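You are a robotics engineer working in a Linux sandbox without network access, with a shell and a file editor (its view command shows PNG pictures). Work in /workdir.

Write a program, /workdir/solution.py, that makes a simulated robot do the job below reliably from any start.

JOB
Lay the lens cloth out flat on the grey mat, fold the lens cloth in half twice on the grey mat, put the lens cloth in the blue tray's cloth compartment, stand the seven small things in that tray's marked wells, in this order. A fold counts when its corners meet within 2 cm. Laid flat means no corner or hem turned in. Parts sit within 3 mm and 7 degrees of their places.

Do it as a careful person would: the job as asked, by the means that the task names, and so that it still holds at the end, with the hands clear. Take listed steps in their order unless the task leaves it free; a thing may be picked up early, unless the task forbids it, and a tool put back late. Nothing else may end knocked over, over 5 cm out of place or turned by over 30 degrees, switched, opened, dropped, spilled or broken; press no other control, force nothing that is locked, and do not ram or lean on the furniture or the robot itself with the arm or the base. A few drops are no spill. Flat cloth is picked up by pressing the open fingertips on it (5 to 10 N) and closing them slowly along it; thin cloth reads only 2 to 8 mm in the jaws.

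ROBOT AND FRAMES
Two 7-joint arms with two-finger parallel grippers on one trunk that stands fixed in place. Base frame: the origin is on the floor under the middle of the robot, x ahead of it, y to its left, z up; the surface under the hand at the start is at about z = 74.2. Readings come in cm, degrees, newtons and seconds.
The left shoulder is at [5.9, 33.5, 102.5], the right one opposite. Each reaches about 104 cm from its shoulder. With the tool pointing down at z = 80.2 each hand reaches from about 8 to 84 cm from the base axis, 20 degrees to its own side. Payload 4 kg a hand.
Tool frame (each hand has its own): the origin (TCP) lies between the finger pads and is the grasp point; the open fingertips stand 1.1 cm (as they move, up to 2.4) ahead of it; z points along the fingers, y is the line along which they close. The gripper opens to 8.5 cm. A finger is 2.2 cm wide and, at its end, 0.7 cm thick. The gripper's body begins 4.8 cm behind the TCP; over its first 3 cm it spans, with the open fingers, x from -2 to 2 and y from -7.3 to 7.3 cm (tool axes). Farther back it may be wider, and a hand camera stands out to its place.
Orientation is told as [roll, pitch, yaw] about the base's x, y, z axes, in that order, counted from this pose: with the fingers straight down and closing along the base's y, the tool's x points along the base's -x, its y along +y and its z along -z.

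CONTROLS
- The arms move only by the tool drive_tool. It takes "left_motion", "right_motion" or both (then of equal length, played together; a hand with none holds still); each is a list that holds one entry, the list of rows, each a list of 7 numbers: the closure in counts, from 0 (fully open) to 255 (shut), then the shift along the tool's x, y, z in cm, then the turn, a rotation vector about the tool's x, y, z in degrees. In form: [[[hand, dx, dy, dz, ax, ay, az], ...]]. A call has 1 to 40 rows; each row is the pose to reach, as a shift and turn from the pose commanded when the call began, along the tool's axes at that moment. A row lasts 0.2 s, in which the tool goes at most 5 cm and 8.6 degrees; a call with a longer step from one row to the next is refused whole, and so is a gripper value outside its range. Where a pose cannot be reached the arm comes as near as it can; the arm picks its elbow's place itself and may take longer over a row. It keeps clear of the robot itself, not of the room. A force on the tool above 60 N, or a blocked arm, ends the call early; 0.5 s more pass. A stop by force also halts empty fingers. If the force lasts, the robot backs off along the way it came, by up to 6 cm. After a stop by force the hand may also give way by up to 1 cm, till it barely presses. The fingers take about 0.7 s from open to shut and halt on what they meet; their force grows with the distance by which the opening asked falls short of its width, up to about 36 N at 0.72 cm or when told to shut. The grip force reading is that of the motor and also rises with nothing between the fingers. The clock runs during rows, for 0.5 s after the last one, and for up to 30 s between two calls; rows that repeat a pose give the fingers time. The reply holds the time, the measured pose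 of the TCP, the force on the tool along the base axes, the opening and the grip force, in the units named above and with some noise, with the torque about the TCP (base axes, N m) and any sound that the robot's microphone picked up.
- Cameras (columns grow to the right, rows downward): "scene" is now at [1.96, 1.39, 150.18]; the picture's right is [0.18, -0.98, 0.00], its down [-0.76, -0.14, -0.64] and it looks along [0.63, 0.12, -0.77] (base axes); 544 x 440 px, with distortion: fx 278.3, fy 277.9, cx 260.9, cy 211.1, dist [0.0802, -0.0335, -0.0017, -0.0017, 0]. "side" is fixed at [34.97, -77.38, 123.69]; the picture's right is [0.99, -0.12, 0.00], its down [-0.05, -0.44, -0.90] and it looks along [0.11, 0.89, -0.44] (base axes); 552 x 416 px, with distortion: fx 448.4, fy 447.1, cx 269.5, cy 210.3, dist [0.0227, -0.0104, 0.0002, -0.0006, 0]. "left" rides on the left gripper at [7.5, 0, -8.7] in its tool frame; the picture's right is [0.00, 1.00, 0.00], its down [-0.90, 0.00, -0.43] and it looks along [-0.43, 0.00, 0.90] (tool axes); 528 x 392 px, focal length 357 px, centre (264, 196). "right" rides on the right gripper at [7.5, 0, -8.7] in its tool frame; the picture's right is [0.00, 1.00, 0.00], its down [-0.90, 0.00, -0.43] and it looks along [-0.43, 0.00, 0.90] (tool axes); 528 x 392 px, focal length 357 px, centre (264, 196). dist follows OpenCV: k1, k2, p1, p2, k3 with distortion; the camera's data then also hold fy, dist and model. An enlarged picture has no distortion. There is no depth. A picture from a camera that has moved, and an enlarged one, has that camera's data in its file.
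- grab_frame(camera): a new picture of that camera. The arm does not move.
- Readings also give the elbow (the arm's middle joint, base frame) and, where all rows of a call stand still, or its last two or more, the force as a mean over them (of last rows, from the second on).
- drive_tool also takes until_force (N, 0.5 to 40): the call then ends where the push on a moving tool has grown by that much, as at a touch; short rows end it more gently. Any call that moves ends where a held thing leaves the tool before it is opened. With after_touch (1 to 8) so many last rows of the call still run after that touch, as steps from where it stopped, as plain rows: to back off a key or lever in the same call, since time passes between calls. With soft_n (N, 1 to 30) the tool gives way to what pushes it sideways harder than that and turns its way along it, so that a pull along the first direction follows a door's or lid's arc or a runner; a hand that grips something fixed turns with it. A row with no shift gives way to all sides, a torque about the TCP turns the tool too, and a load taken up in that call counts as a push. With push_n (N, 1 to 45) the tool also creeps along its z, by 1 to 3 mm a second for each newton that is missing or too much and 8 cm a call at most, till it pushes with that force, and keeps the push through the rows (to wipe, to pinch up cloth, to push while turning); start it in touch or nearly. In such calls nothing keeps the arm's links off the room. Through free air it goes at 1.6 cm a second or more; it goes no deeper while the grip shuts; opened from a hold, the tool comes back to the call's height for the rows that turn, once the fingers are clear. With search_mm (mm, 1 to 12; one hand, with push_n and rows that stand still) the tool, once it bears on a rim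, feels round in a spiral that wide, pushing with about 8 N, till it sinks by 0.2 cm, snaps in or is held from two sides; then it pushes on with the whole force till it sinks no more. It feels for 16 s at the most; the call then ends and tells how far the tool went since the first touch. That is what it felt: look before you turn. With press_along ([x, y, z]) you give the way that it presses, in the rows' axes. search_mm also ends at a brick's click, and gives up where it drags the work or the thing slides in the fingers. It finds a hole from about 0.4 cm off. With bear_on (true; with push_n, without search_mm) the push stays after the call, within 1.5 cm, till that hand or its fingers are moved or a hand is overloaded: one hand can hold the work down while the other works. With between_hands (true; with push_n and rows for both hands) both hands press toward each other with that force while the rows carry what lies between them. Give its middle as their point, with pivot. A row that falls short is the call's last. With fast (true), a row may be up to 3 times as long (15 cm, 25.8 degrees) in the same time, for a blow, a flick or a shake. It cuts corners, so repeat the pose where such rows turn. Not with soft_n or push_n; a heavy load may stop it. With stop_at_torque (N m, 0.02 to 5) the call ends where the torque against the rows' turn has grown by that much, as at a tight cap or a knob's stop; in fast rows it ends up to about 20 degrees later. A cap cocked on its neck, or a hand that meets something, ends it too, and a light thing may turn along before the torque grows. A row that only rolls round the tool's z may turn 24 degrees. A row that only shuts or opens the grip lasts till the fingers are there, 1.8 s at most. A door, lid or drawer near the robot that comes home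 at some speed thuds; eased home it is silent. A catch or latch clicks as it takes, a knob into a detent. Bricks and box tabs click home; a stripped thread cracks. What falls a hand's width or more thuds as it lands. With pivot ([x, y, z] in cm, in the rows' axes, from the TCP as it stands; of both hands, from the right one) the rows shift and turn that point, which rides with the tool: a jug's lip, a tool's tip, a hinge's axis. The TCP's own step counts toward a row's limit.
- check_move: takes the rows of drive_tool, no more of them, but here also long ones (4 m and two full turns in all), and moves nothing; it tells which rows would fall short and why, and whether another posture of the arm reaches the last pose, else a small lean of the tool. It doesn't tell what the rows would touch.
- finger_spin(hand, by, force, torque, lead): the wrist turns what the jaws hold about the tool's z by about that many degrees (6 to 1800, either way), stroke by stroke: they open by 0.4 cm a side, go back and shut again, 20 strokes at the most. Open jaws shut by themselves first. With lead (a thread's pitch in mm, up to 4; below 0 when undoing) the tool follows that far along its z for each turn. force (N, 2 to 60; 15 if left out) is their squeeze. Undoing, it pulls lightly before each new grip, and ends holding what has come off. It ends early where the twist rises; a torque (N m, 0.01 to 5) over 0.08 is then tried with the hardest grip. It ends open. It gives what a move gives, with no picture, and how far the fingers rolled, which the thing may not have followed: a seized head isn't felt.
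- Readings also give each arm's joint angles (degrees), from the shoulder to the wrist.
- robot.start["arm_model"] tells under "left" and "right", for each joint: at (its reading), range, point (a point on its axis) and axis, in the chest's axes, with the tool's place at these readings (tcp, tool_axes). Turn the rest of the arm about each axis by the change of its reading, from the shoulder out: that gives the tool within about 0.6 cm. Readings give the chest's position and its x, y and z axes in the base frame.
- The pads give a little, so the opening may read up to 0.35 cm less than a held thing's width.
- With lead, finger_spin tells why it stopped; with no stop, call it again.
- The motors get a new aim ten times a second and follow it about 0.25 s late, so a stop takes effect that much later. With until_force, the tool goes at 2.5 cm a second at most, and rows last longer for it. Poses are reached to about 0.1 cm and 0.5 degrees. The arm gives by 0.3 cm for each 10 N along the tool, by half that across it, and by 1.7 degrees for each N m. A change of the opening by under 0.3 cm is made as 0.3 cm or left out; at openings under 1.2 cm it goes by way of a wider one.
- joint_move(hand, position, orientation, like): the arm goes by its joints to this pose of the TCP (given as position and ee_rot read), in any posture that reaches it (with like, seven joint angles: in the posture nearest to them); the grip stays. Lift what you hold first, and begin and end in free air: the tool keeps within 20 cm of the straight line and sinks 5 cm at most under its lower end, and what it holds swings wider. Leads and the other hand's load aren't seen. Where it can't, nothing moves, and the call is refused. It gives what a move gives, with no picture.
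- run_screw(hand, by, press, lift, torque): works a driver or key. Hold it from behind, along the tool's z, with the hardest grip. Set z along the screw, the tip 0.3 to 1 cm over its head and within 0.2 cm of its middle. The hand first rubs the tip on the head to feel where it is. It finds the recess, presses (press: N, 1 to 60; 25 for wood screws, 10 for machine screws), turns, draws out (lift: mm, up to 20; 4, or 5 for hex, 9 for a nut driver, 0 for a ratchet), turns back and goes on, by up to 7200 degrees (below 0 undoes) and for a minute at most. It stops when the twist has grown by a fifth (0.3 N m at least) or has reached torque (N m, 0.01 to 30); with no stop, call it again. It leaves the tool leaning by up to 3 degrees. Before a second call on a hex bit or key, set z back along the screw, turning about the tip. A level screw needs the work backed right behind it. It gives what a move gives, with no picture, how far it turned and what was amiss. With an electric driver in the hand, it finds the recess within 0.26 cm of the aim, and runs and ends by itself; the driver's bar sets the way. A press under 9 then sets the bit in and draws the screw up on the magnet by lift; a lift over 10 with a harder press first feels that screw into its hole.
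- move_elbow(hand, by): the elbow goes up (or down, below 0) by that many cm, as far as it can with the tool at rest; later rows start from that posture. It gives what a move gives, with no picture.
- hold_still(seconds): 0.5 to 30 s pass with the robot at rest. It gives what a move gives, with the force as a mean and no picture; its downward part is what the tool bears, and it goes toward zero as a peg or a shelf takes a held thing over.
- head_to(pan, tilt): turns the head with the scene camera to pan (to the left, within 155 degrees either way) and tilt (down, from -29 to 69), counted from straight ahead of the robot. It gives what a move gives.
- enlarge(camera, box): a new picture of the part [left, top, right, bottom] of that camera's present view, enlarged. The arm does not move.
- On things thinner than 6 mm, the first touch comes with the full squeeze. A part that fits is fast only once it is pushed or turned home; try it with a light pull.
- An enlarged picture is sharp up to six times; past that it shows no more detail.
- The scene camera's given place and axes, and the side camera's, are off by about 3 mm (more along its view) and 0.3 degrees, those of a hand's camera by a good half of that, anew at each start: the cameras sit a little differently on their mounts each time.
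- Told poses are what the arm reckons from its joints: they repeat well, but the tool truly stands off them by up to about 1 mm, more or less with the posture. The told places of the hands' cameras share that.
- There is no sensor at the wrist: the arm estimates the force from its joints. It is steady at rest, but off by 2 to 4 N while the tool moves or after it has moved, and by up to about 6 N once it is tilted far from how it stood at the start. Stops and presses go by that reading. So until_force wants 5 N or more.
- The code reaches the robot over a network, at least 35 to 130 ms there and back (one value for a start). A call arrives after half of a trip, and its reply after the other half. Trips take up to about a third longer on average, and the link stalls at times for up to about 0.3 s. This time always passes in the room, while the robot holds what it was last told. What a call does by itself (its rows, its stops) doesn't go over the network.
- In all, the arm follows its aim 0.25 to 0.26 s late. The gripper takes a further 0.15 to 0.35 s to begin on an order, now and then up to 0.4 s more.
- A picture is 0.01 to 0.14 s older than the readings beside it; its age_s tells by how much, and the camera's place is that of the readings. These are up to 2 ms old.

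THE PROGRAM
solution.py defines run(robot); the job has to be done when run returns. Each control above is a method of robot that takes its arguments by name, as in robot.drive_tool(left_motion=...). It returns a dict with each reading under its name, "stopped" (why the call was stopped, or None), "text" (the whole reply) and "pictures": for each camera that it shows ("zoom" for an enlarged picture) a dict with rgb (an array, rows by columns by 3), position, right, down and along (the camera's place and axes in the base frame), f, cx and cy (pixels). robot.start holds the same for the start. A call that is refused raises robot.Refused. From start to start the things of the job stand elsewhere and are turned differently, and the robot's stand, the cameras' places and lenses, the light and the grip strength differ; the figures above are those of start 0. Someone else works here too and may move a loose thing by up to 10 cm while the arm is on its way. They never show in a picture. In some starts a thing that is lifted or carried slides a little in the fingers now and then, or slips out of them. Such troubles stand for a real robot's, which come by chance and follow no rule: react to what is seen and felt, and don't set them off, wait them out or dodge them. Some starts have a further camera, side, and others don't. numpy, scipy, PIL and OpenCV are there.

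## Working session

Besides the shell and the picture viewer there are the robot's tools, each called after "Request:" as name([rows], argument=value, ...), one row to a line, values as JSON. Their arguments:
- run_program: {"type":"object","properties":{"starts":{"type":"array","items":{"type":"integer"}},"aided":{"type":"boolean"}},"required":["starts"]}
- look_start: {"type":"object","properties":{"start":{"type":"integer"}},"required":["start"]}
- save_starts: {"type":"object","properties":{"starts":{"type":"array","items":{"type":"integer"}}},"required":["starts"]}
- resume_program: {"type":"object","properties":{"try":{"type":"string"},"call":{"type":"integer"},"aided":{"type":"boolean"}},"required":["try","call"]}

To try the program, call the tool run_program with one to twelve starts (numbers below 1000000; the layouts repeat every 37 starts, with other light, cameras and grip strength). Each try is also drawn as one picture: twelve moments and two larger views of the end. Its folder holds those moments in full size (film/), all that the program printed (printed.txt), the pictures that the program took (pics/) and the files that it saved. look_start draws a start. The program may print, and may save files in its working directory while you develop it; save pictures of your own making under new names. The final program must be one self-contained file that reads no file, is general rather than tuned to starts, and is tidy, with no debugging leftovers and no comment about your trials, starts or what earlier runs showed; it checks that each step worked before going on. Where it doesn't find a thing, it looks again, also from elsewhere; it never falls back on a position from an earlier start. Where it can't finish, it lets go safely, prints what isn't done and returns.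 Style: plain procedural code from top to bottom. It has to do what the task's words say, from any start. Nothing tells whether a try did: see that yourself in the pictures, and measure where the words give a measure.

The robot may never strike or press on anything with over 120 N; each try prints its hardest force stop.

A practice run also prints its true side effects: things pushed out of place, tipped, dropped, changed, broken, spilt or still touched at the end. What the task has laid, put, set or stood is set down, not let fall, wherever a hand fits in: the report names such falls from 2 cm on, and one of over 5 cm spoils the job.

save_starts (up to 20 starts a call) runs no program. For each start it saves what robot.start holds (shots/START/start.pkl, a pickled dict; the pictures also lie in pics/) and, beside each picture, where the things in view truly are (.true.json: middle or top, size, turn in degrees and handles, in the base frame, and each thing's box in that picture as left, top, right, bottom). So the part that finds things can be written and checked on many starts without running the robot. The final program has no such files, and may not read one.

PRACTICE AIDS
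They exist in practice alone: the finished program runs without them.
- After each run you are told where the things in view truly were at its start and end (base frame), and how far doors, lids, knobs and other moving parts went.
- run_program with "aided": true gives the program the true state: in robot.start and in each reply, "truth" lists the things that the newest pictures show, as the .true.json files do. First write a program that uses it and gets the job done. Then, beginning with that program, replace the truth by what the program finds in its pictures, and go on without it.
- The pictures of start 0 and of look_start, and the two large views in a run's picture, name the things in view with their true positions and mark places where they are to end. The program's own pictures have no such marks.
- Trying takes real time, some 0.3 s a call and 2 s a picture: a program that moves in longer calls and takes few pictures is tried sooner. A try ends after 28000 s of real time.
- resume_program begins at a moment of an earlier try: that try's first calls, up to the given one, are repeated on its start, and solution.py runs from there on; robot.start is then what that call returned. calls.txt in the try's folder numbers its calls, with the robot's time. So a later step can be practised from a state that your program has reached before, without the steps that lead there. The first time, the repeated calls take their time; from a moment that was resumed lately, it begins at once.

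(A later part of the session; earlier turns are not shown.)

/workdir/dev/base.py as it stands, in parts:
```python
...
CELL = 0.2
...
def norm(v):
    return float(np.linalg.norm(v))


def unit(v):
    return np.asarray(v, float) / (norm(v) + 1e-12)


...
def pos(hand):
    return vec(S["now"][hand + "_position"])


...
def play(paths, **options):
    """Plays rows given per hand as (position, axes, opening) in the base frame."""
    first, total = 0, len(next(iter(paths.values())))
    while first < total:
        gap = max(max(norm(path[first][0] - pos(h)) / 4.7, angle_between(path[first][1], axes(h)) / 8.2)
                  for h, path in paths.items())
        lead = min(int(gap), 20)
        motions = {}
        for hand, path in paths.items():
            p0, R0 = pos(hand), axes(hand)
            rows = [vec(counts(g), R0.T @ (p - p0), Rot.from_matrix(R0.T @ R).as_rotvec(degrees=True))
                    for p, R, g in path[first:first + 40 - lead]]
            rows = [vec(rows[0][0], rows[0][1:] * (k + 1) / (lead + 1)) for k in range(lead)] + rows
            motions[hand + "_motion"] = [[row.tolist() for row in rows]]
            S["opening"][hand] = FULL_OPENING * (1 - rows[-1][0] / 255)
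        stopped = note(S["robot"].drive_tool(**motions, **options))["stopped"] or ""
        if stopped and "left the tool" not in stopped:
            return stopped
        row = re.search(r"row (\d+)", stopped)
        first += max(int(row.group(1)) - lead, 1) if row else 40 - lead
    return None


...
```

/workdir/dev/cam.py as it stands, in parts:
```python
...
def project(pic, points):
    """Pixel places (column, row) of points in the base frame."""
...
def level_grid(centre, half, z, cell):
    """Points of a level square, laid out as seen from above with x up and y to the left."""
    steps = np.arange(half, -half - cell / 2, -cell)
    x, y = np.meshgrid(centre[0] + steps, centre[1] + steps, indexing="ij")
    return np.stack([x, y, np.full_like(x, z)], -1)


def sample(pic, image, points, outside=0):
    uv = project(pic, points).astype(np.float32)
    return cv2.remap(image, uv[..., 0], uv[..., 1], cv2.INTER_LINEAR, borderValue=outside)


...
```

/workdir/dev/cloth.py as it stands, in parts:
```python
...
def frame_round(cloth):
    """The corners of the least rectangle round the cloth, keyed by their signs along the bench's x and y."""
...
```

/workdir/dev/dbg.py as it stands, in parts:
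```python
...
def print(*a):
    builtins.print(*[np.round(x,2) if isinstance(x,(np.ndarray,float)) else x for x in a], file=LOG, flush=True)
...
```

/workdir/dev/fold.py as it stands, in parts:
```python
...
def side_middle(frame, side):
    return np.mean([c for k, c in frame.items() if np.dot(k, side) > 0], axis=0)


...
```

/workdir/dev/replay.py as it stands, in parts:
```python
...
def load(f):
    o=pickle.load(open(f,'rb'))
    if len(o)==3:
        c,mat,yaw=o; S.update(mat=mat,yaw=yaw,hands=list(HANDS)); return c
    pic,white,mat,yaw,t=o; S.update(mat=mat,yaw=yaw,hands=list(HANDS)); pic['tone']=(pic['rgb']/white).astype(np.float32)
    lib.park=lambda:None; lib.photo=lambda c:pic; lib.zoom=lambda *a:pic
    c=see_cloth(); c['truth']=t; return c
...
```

View /tmp/a.png

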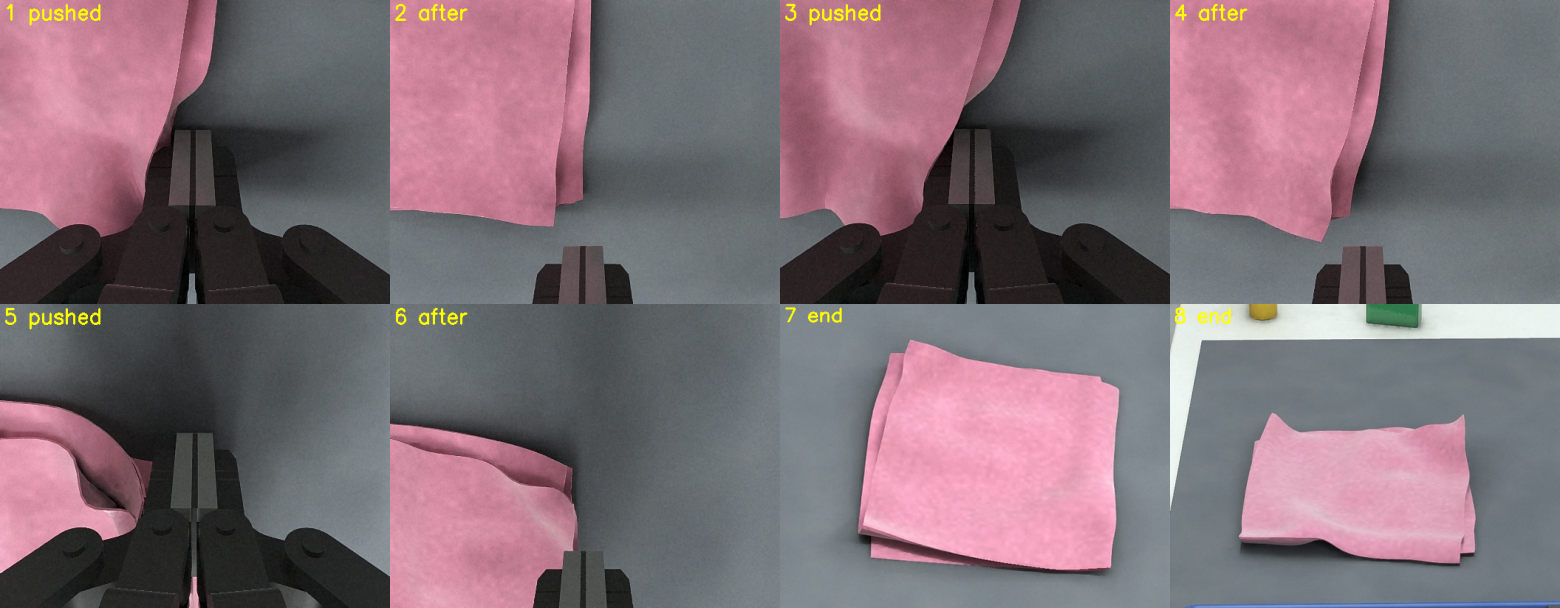

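```bash
cd /workdir; ls runs | grep 027; cat dev/vs.py; python3 - <<'E'
import cv2,glob,numpy as np
rows=[]
for r in sorted(glob.glob('runs/027_start*')):
    ims=[cv2.resize(cv2.imread(f),(220,220),interpolation=cv2.INTER_AREA) for f in sorted(glob.glob(r+'/v*.png'))][:8]
    if not ims: continue
    ims+= [np.zeros((220,220,3),np.uint8)]*(8-len(ims))
    cv2.putText(ims[0],r.split('start')[1],(3,210),0,0.7,(0,255,0),2)
    rows.append(np.hstack(ims))
cv2.imwrite('/tmp/a.png',np.vstack(rows[:7])); print(len(rows))
E
```

```text
027_start0
027_start13
027_start16
027_start20
027_start22
027_start26
027_start28
027_start3
027_start6
027_start7
import sys,glob,numpy as np,cv2
run=sys.argv[1]; w=int(sys.argv[2]) if len(sys.argv)>2 else 170; sl=sys.argv[3] if len(sys.argv)>3 else ':9'; pat=sys.argv[4] if len(sys.argv)>4 else 'v*.png'
rows=[]
for d in sorted(sum([glob.glob(f'/workdir/runs/{r}*' if '_' not in r else f'/workdir/runs/{r}') for r in run.split(',')],[])):
    fs=eval('sorted(glob.glob(d+"/"+pat))['+sl+']')
    ims=[cv2.resize(cv2.imread(f),(w,w),interpolation=cv2.INTER_AREA) for f in fs]
    if ims: cv2.putText(ims[0],d.split('start')[1],(3,w-5),0,0.6,(255,255,0),2); rows.append(ims)
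n=max(map(len,rows))
if len(rows)==1 and n>5:
    r=rows[0]; n=1600//w; rows=[r[i:i+n] for i in range(0,len(r),n)]
cv2.imwrite('/tmp/a.png',np.vstack([np.hstack(r+[np.zeros((w,w,3),np.uint8)]*(n-len(r))) for r in rows]))
10
```

View /tmp/a.png

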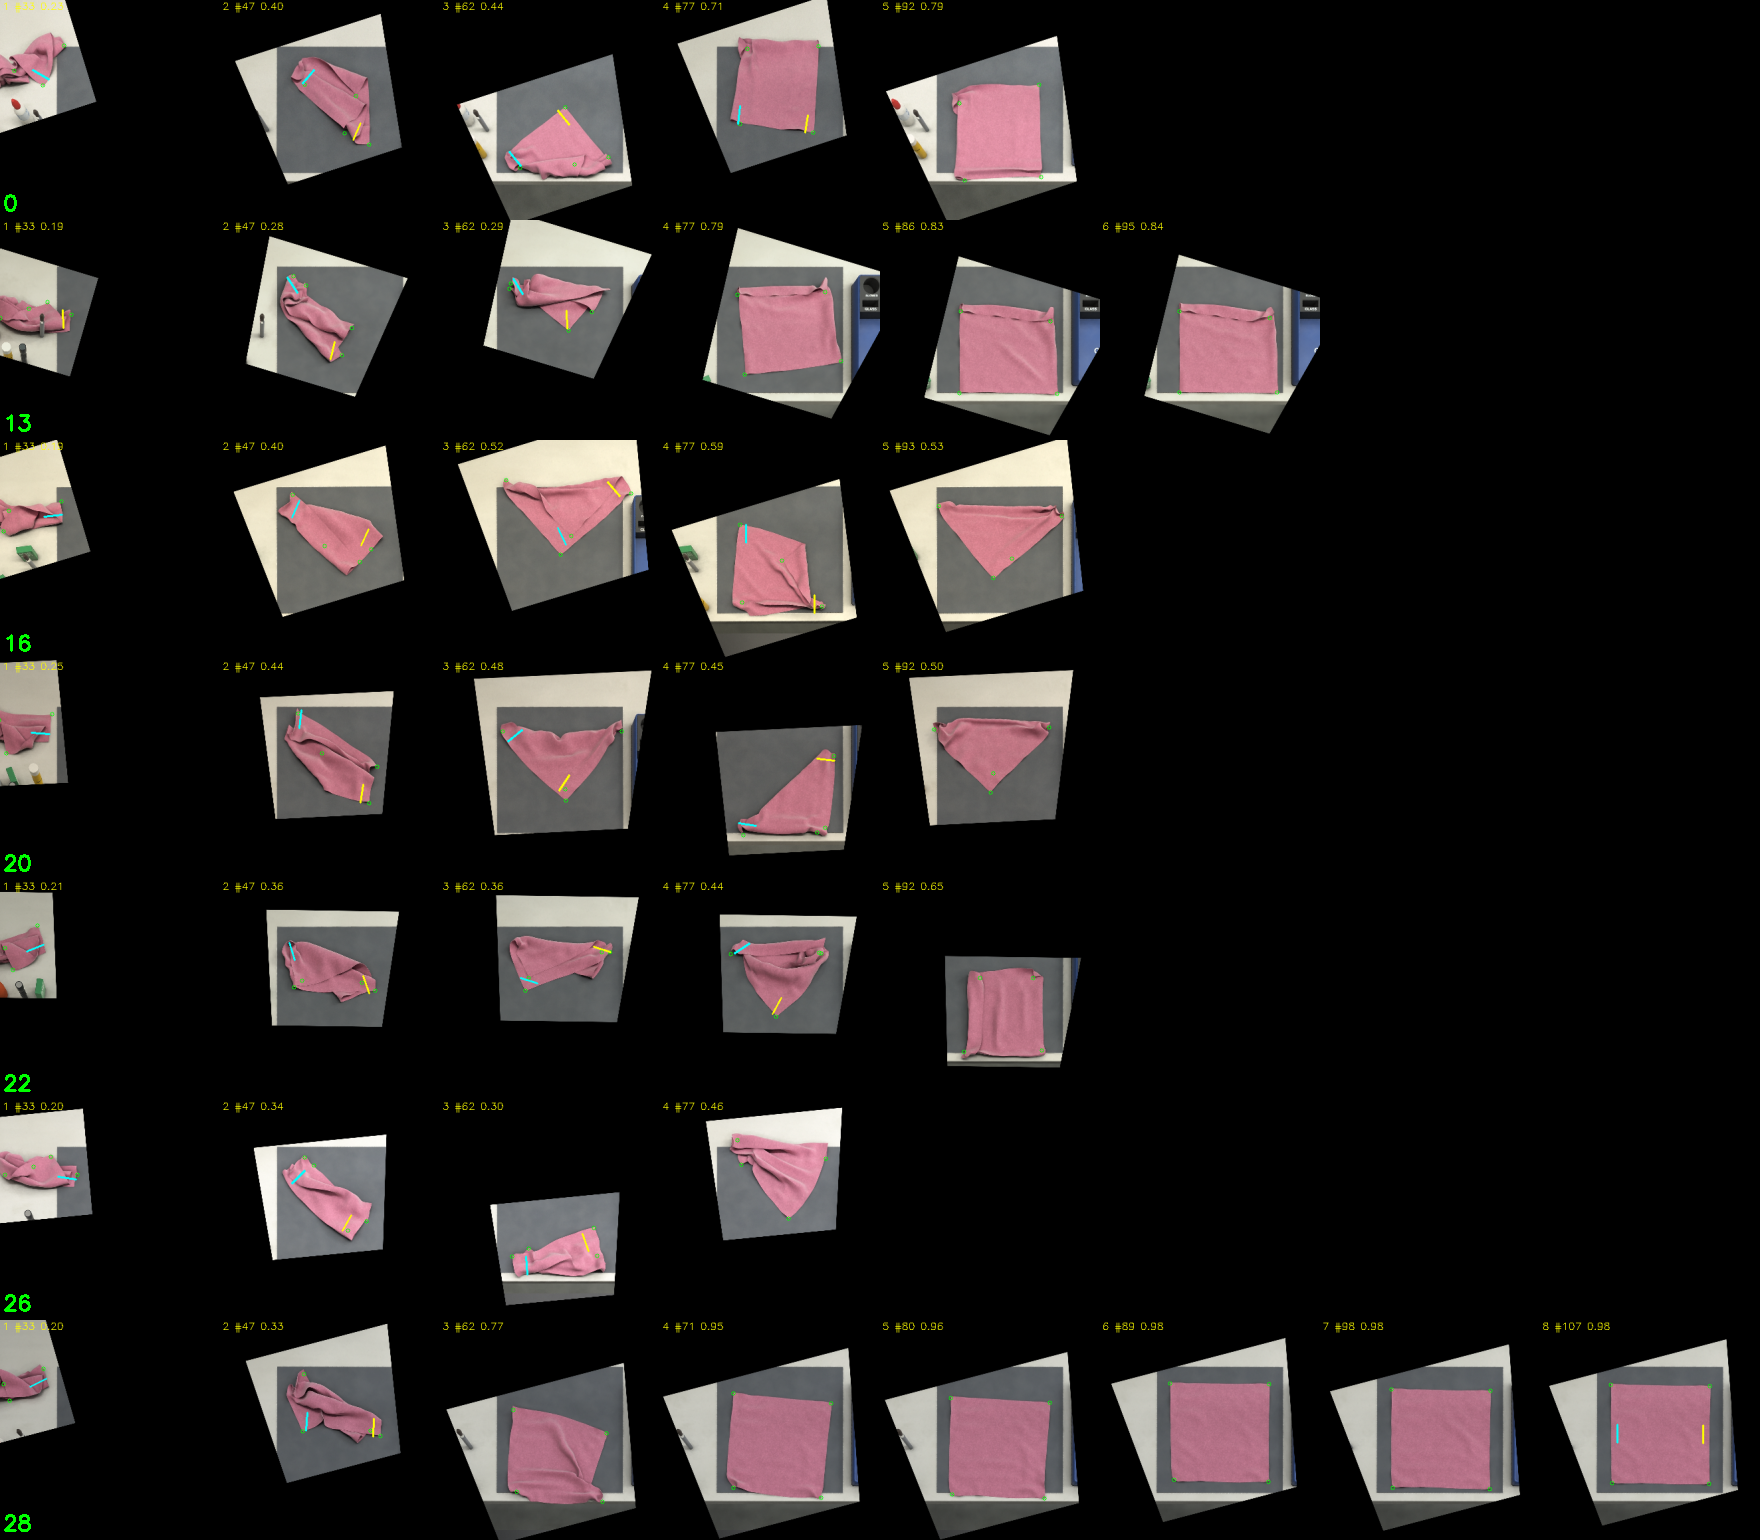

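```bash
cd /workdir; sed -n 33,96p runs/027_start13/calls.txt | tr '\n' ';' | sed 's/drive_tool/d/g; s/ s / /g'; echo; cut -c1-200 runs/027_start13/log.txt; python3 - <<'E'
import cv2,glob,numpy as np
fs=['runs/027_start0/v05.png','runs/027_start22/v05.png','runs/027_start13/v04.png','runs/027_start13/v06.png','runs/027_start20/v03.png','runs/027_start16/v03.png']+sorted(glob.glob('runs/027_start6/v*'))[1:]+sorted(glob.glob('runs/027_start7/v*'))[1:]+sorted(glob.glob('runs/027_start3/v*'))[1:5]
ims=[cv2.imread(f)[20:300,20:310] for f in fs][:18]
ims+=[ims[0]*0]*(18-len(ims))
cv2.imwrite('/tmp/a.png',np.vstack([np.hstack(ims[i:i+6]) for i in (0,6,12)]))
E
```

```text
33 71.4 enlarge;34 75.7 d;35 77.2 d;36 78.4 d;37 80.5 d;38 81.9 d;39 84.9 d;40 88.4 d;41 94.4 d;42 95.1 d;43 97.5 d;44 98.8 d;45 102.6 d;46 102.7 grab_frame;47 102.7 enlarge;48 106.6 d;49 108.1 d;50 109.2 d;51 115.6 d;52 116.9 d;53 121.4 d;54 123.4 d;55 126.8 d;56 131.7 d;57 132.5 d;58 133.9 d;59 135.2 d;60 138.2 d;61 138.2 grab_frame;62 138.3 enlarge;63 142.1 d;64 143.7 d;65 144.8 d;66 151.1 d;67 153.0 d;68 157.2 d;69 160.2 d;70 163.5 d;71 168.5 d;72 169.3 d;73 170.7 d;74 172.0 d;75 175.5 d;76 175.6 grab_frame;77 175.6 enlarge;78 179.2 d;79 181.3 d;80 183.0 d;81 184.7 d;82 187.7 d;83 188.8 d;84 192.7 d;85 192.8 grab_frame;86 192.8 enlarge;87 196.3 d;88 198.6 d;89 200.3 d;90 201.7 d;91 205.2 d;92 207.1 d;93 210.9 d;94 211.0 grab_frame;95 211.0 enlarge;
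#33 t=71 rt=150 see 1 share 0.19 size [ 9.48 23.62] gaps [0.67 3.31 1.98 1.48] 0.21 [[3.4, 36.0], [6.2, 27.3], [4.4, 14.4], [8.2, 21.6]]
   pinch right [ 3.24 17.08] -268 [-0.  0.] cost 0 w 0.29 err 0.09
   lay [0.29] 48.23
#47 t=103 rt=389 see 2 share 0.28 size [13.1  27.54] gaps [0.72 5.   1.2  3.47] 0.31 [[-7.7, -0.8], [0.5, -3.7], [13.3, 10.0], [16.1, 13.9]]
   pinch left [13.42 14.18] -237 [ 3.24 -5.05] cost 54 w 0.29 err 0.09
   pinch right [-6.24  2.06] -282 [0. 0.] cost 0 w 0.21 err 0.02
   lay [0.29, 0.21] 26.51
   two: 57.22 1 12
#62 t=138 rt=710 see 3 share 0.29 size [14.6  27.79] gaps [2.73 5.23 7.06 0.64] 0.29 [[5.3, -9.8], [-0.2, -2.8], [13.8, 14.6], [12.2, 15.1]]
   pinch left [12.93 12.55] -238 [ 4.29 -6.75] cost 42 w 0.16 err 0.12
   pinch right [ 2.97 -2.24] -268 [-0.  0.] cost 0 w 0.21 err 0.04
   lay [0.16, 0.21] 25.68
   two: 42.45 1 12
#77 t=176 rt=988 see 4 share 0.79 size [26.35 29.19] gaps [0.4  0.31 1.09 2.12] 0.8 [[-9.5, -18.6], [11.4, -13.7], [10.5, 12.6], [-13.6, 10.4]]
   drag [[-12.2, 9.5], [-8.7, -17.3]] [[-7.0, 2.4], [-10.0, 1.0]]
#86 t=193 rt=1069 see 5 share 0.83 size [26.62 29.97] gaps [0.44 0.57 0.25 1.94] 0.84 [[-19.2, -17.4], [2.6, -15.3], [5.5, 11.7], [-19.1, 12.1]]
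   drag [[6.4, 11.2], [4.6, -15.0]] [[8.3, 2.2], [8.9, 1.8]]
#95 t=211 rt=1139 see 6 share 0.84 size [26.78 29.81] gaps [0.   0.28 0.29 2.39] 0.84 [[-18.9, -17.4], [3.5, -15.1], [5.5, 12.0], [-19.0, 12.1]]
#95 t=211 rt=1139 late
```

View /tmp/a.png

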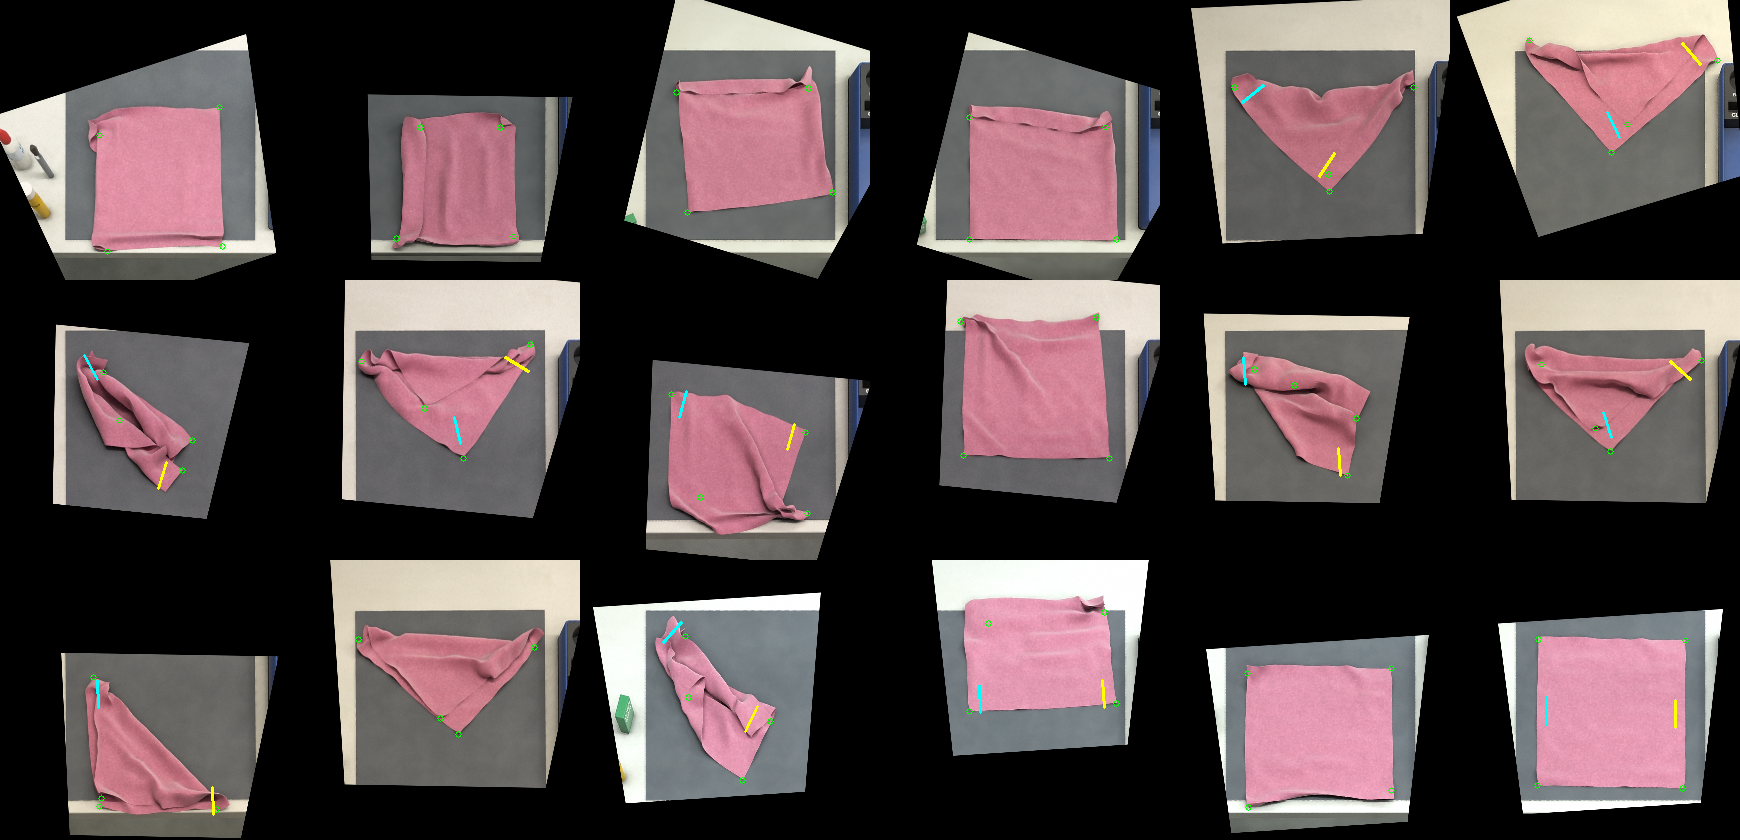

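```bash
cd /workdir; cat dev/replay.py dev/lib.py; python3 - <<'E'
import sys; sys.path.insert(0,'dev')
from lib import *
import pickle
out=[]
for r,k,idx in (('0',4,None),('0',5,None),('22',5,None),('13',4,None),('3',3,None),('6',5,None)):
    pic,w,mat,yaw,t=pickle.load(open(f'runs/027_start{r}/c{k:02d}.pkl','rb'))
    c=np.array(t[0]['own_corners']); print(r,k,c.tolist())
    row=[]
    for q in c:
        uv=project(pic,q).astype(int); im=cv2.copyMakeBorder(pic['rgb'],80,80,80,80,0)
        cr=cv2.resize(im[uv[1]+20:uv[1]+140,uv[0]+20:uv[0]+140],(250,250),interpolation=cv2.INTER_CUBIC); cv2.circle(cr,(125,125),3,(0,255,0),1); row.append(cr)
    out.append(np.vstack(row))
cv2.imwrite('/tmp/a.png',np.hstack(out)[...,::-1])
E
```

```text
import sys,pickle,time,glob; sys.path.insert(0,'/workdir/dev')
import lib
from lib import *
def load(f):
    o=pickle.load(open(f,'rb'))
    if len(o)==3:
        c,mat,yaw=o; S.update(mat=mat,yaw=yaw,hands=list(HANDS)); return c
    pic,white,mat,yaw,t=o; S.update(mat=mat,yaw=yaw,hands=list(HANDS)); pic['tone']=(pic['rgb']/white).astype(np.float32)
    lib.park=lambda:None; lib.photo=lambda c:pic; lib.zoom=lambda *a:pic
    c=see_cloth(); c['truth']=t; return c
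lib.obstacles=lambda:np.array([[*on_bench(x,-22.4),76.6,0.8] for x in np.arange(-16.5,14,1.0)])
import os
for _f in ("base","cam","bench","things","cloth","fold","main"):
    _p=f"/workdir/dev/{_f}.py"
    if os.path.exists(_p): exec(compile(open(_p).read(),_p,"exec"))
0 4 [[47.2, 21.5, 74.3], [44.7, -0.6, 74.3], [70.7, -2.1, 74.1], [69.8, 19.2, 75.5]]
0 5 [[30.2, 20.0, 74.7], [31.2, -3.0, 74.1], [59.0, -2.3, 74.3], [53.5, 21.6, 76.6]]
22 5 [[44.9, -4.6, 74.3], [45.0, -20.7, 75.0], [23.1, -23.2, 74.4], [22.8, 0.2, 74.3]]
13 4 [[41.9, -44.0, 74.3], [62.8, -39.1, 75.3], [62.0, -12.8, 75.8], [37.9, -15.0, 74.3]]
3 3 [[51.8, -22.8, 74.4], [70.1, -20.4, 74.3], [67.8, 2.9, 74.3], [50.3, 6.6, 74.4]]
6 5 [[54.8, -31.3, 74.3], [55.5, -2.0, 74.3], [82.2, -1.4, 74.1], [83.0, -28.6, 75.0]]
```

View /tmp/a.png

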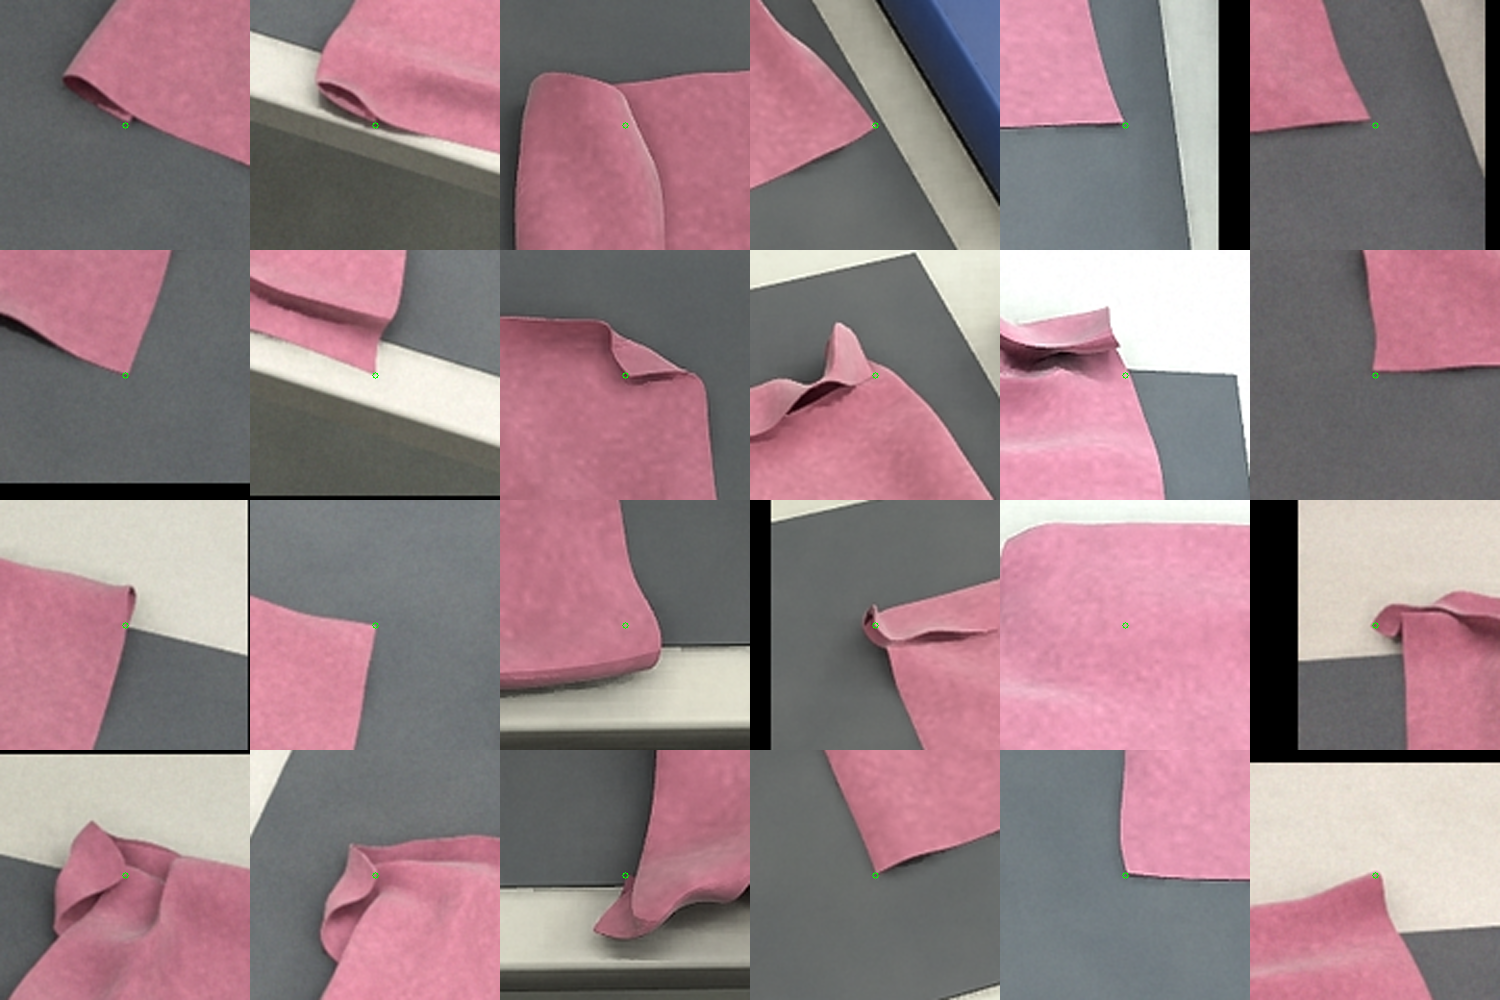

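```bash
cd /workdir; cat > /tmp/r.py <<'E'
import sys; sys.path.insert(0,'/workdir/dev')
from replay import *
ims=[]
for f in sorted(glob.glob('/workdir/runs/027_start*/c*.pkl')+glob.glob('/workdir/runs/026_start*/c*.pkl')):
    try: c=load(f)
    except Exception as e: continue
    if c is None or c['share']<0.55: continue
    light=np.log(sample(c['pic'],c['pic']['tone'].sum(-1),c['grid'])+0.02)
    inner=ndimage.binary_erosion(c['mask'],iterations=2).astype(np.float32)
    sm=cv2.GaussianBlur(light*inner,(0,0),1.5)/(cv2.GaussianBlur(inner,(0,0),1.5)+1e-6)
    rel=np.hypot(*np.gradient(sm))/CELL*inner
    im=sample(c['pic'],c['pic']['rgb'],c['grid']).copy()
    fr=frame_round(c); pts=c['grid'][inner>0][:,:2]; v=np.maximum(rel[inner>0]-0.05,0)
    for side in ((1,0),(-1,0),(0,1),(0,-1)):
        m=side_middle(fr,side); d=unit(m-np.mean(list(fr.values()),0))
        s=v[(m-pts)@d<6].mean()*100
        q=(c['grid'][0,0,:2]-(m-3*d))/CELL
        cv2.putText(im,'%.1f'%s,(int(q[1])-12,int(q[0])+4),0,0.45,(255,255,0),1)
    for k,p in fr.items():
        s=v[np.linalg.norm(pts-p,axis=1)<9].mean()*100; q=(c['grid'][0,0,:2]-p)/CELL
        cv2.putText(im,'%.1f'%s,(int(q[1])-12,int(q[0])+4),0,0.45,(0,255,255),1)
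    cv2.putText(im,f.split('runs/')[1].replace('start','').replace('.pkl',''),(0,10),0,0.35,(0,255,0),1)
    ims.append(cv2.resize(im,(230,230)))
ims=ims[:35]; ims+=[ims[0]*0]*(-len(ims)%7)
cv2.imwrite('/tmp/a.png',np.vstack([np.hstack(ims[i:i+7]) for i in range(0,len(ims),7)])[...,::-1])
E
python3 /tmp/r.py
```

```text
Traceback (most recent call last):
  File "/tmp/r.py", line 8, in <module>
    light=np.log(sample(c['pic'],c['pic']['tone'].sum(-1),c['grid'])+0.02)
                                 ~~~~~~~~^^^^^^^^
KeyError: 'tone'
```

View /tmp/a.png

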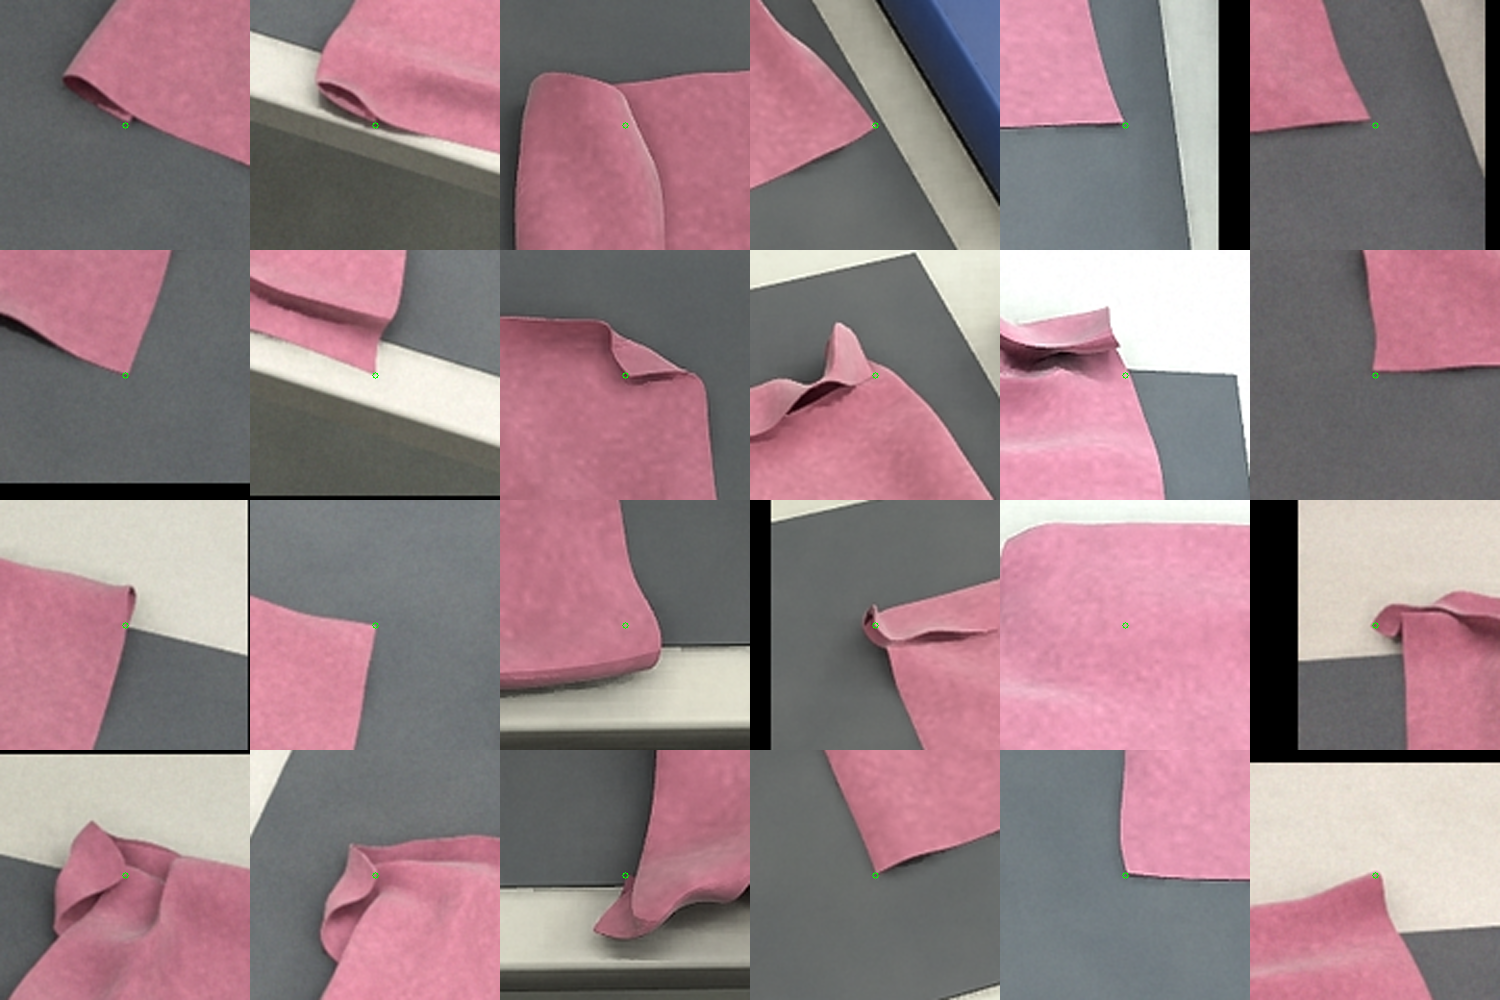

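```bash
cd /workdir; sed -i "s/c\['pic'\]\['tone'\].sum(-1)/c['pic']['rgb'].astype(np.float32).sum(-1)/; s/if c is None or c\['share'\]<0.55/if c is None or c['share']<0.55 or 'rgb' not in c['pic']/" /tmp/r.py; python3 /tmp/r.py && echo ok
```

```text
ok/tmp/r.py:20: RuntimeWarning: Mean of empty slice.
  s=v[np.linalg.norm(pts-p,axis=1)<9].mean()*100; q=(c['grid'][0,0,:2]-p)/CELL
numpy/_core/_methods.py:144: RuntimeWarning: invalid value encountered in divide
  ret = ret.dtype.type(ret / rcount)
```

View /tmp/a.png

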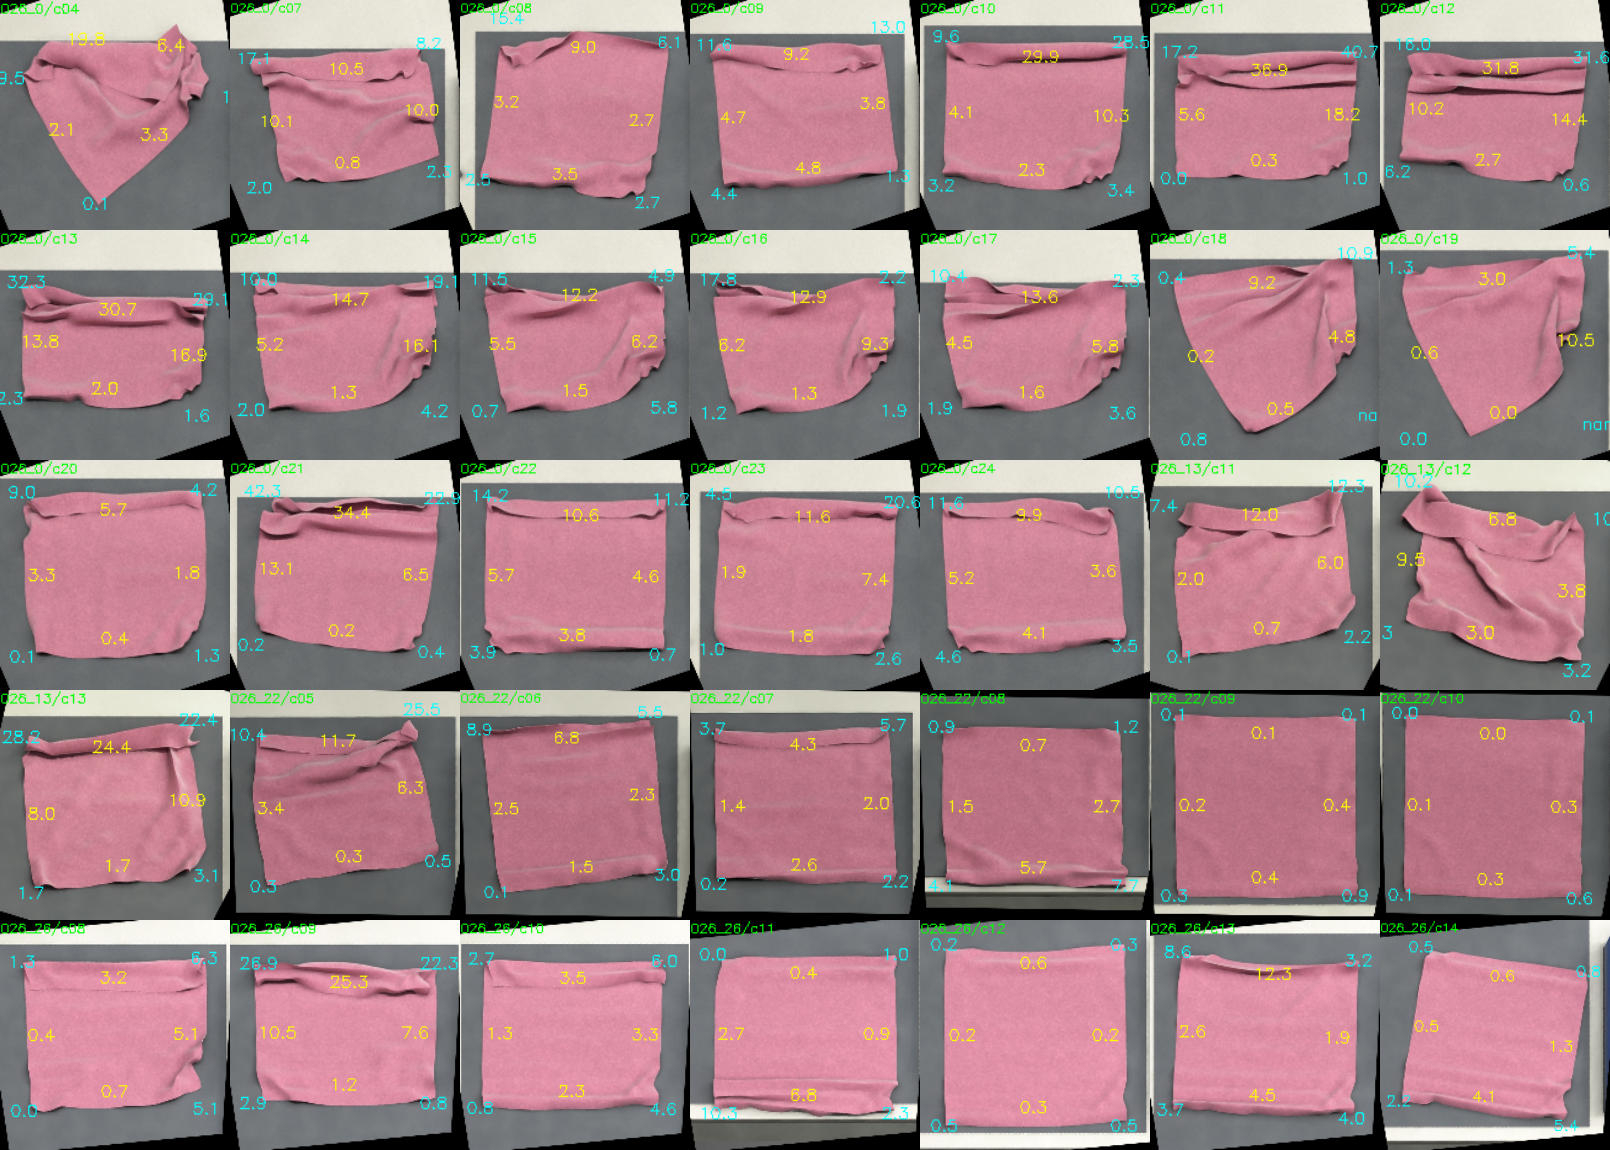

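```bash
cd /workdir; cat > /tmp/r.py <<'E'
import sys; sys.path.insert(0,'/workdir/dev')
from lib import *
import pickle
out=[]
for n in ('a0','a1','b0','b1'):
    pic,c=pickle.load(open(f'runs/036_start3/{n}.pkl','rb'))
    grid=level_grid((48.5,-31.5),6,75.6,0.04)
    rgb=sample(pic,pic['rgb'],grid).copy()
    L=np.log(sample(pic,pic['rgb'].astype(np.float32)[...,0],grid)+1)
    g=cv2.GaussianBlur(L,(0,0),1.5)-cv2.GaussianBlur(L,(0,0),6)
    e=np.gradient(cv2.GaussianBlur(g,(0,0),sigmaX=0.5,sigmaY=6),axis=1)
    for q in c:
        u=(grid[0,0,:2]-q[:2])/0.04; cv2.circle(rgb,(int(u[1]),int(u[0])),3,(0,255,0),1)
    out.append(np.vstack([rgb,np.repeat(np.clip(128+e*20000,0,255).astype(np.uint8)[...,None],3,2)]))
    print(pic['position'])
cv2.imwrite('/tmp/a.png',np.hstack(out)[...,::-1])
E
python3 /tmp/r.py
```

```text
[ 54.04 -35.49 101.03]
[ 46.88 -28.58 101.08]
[ 53.92 -35.53 101.03]
[ 46.87 -28.37 100.97]
```

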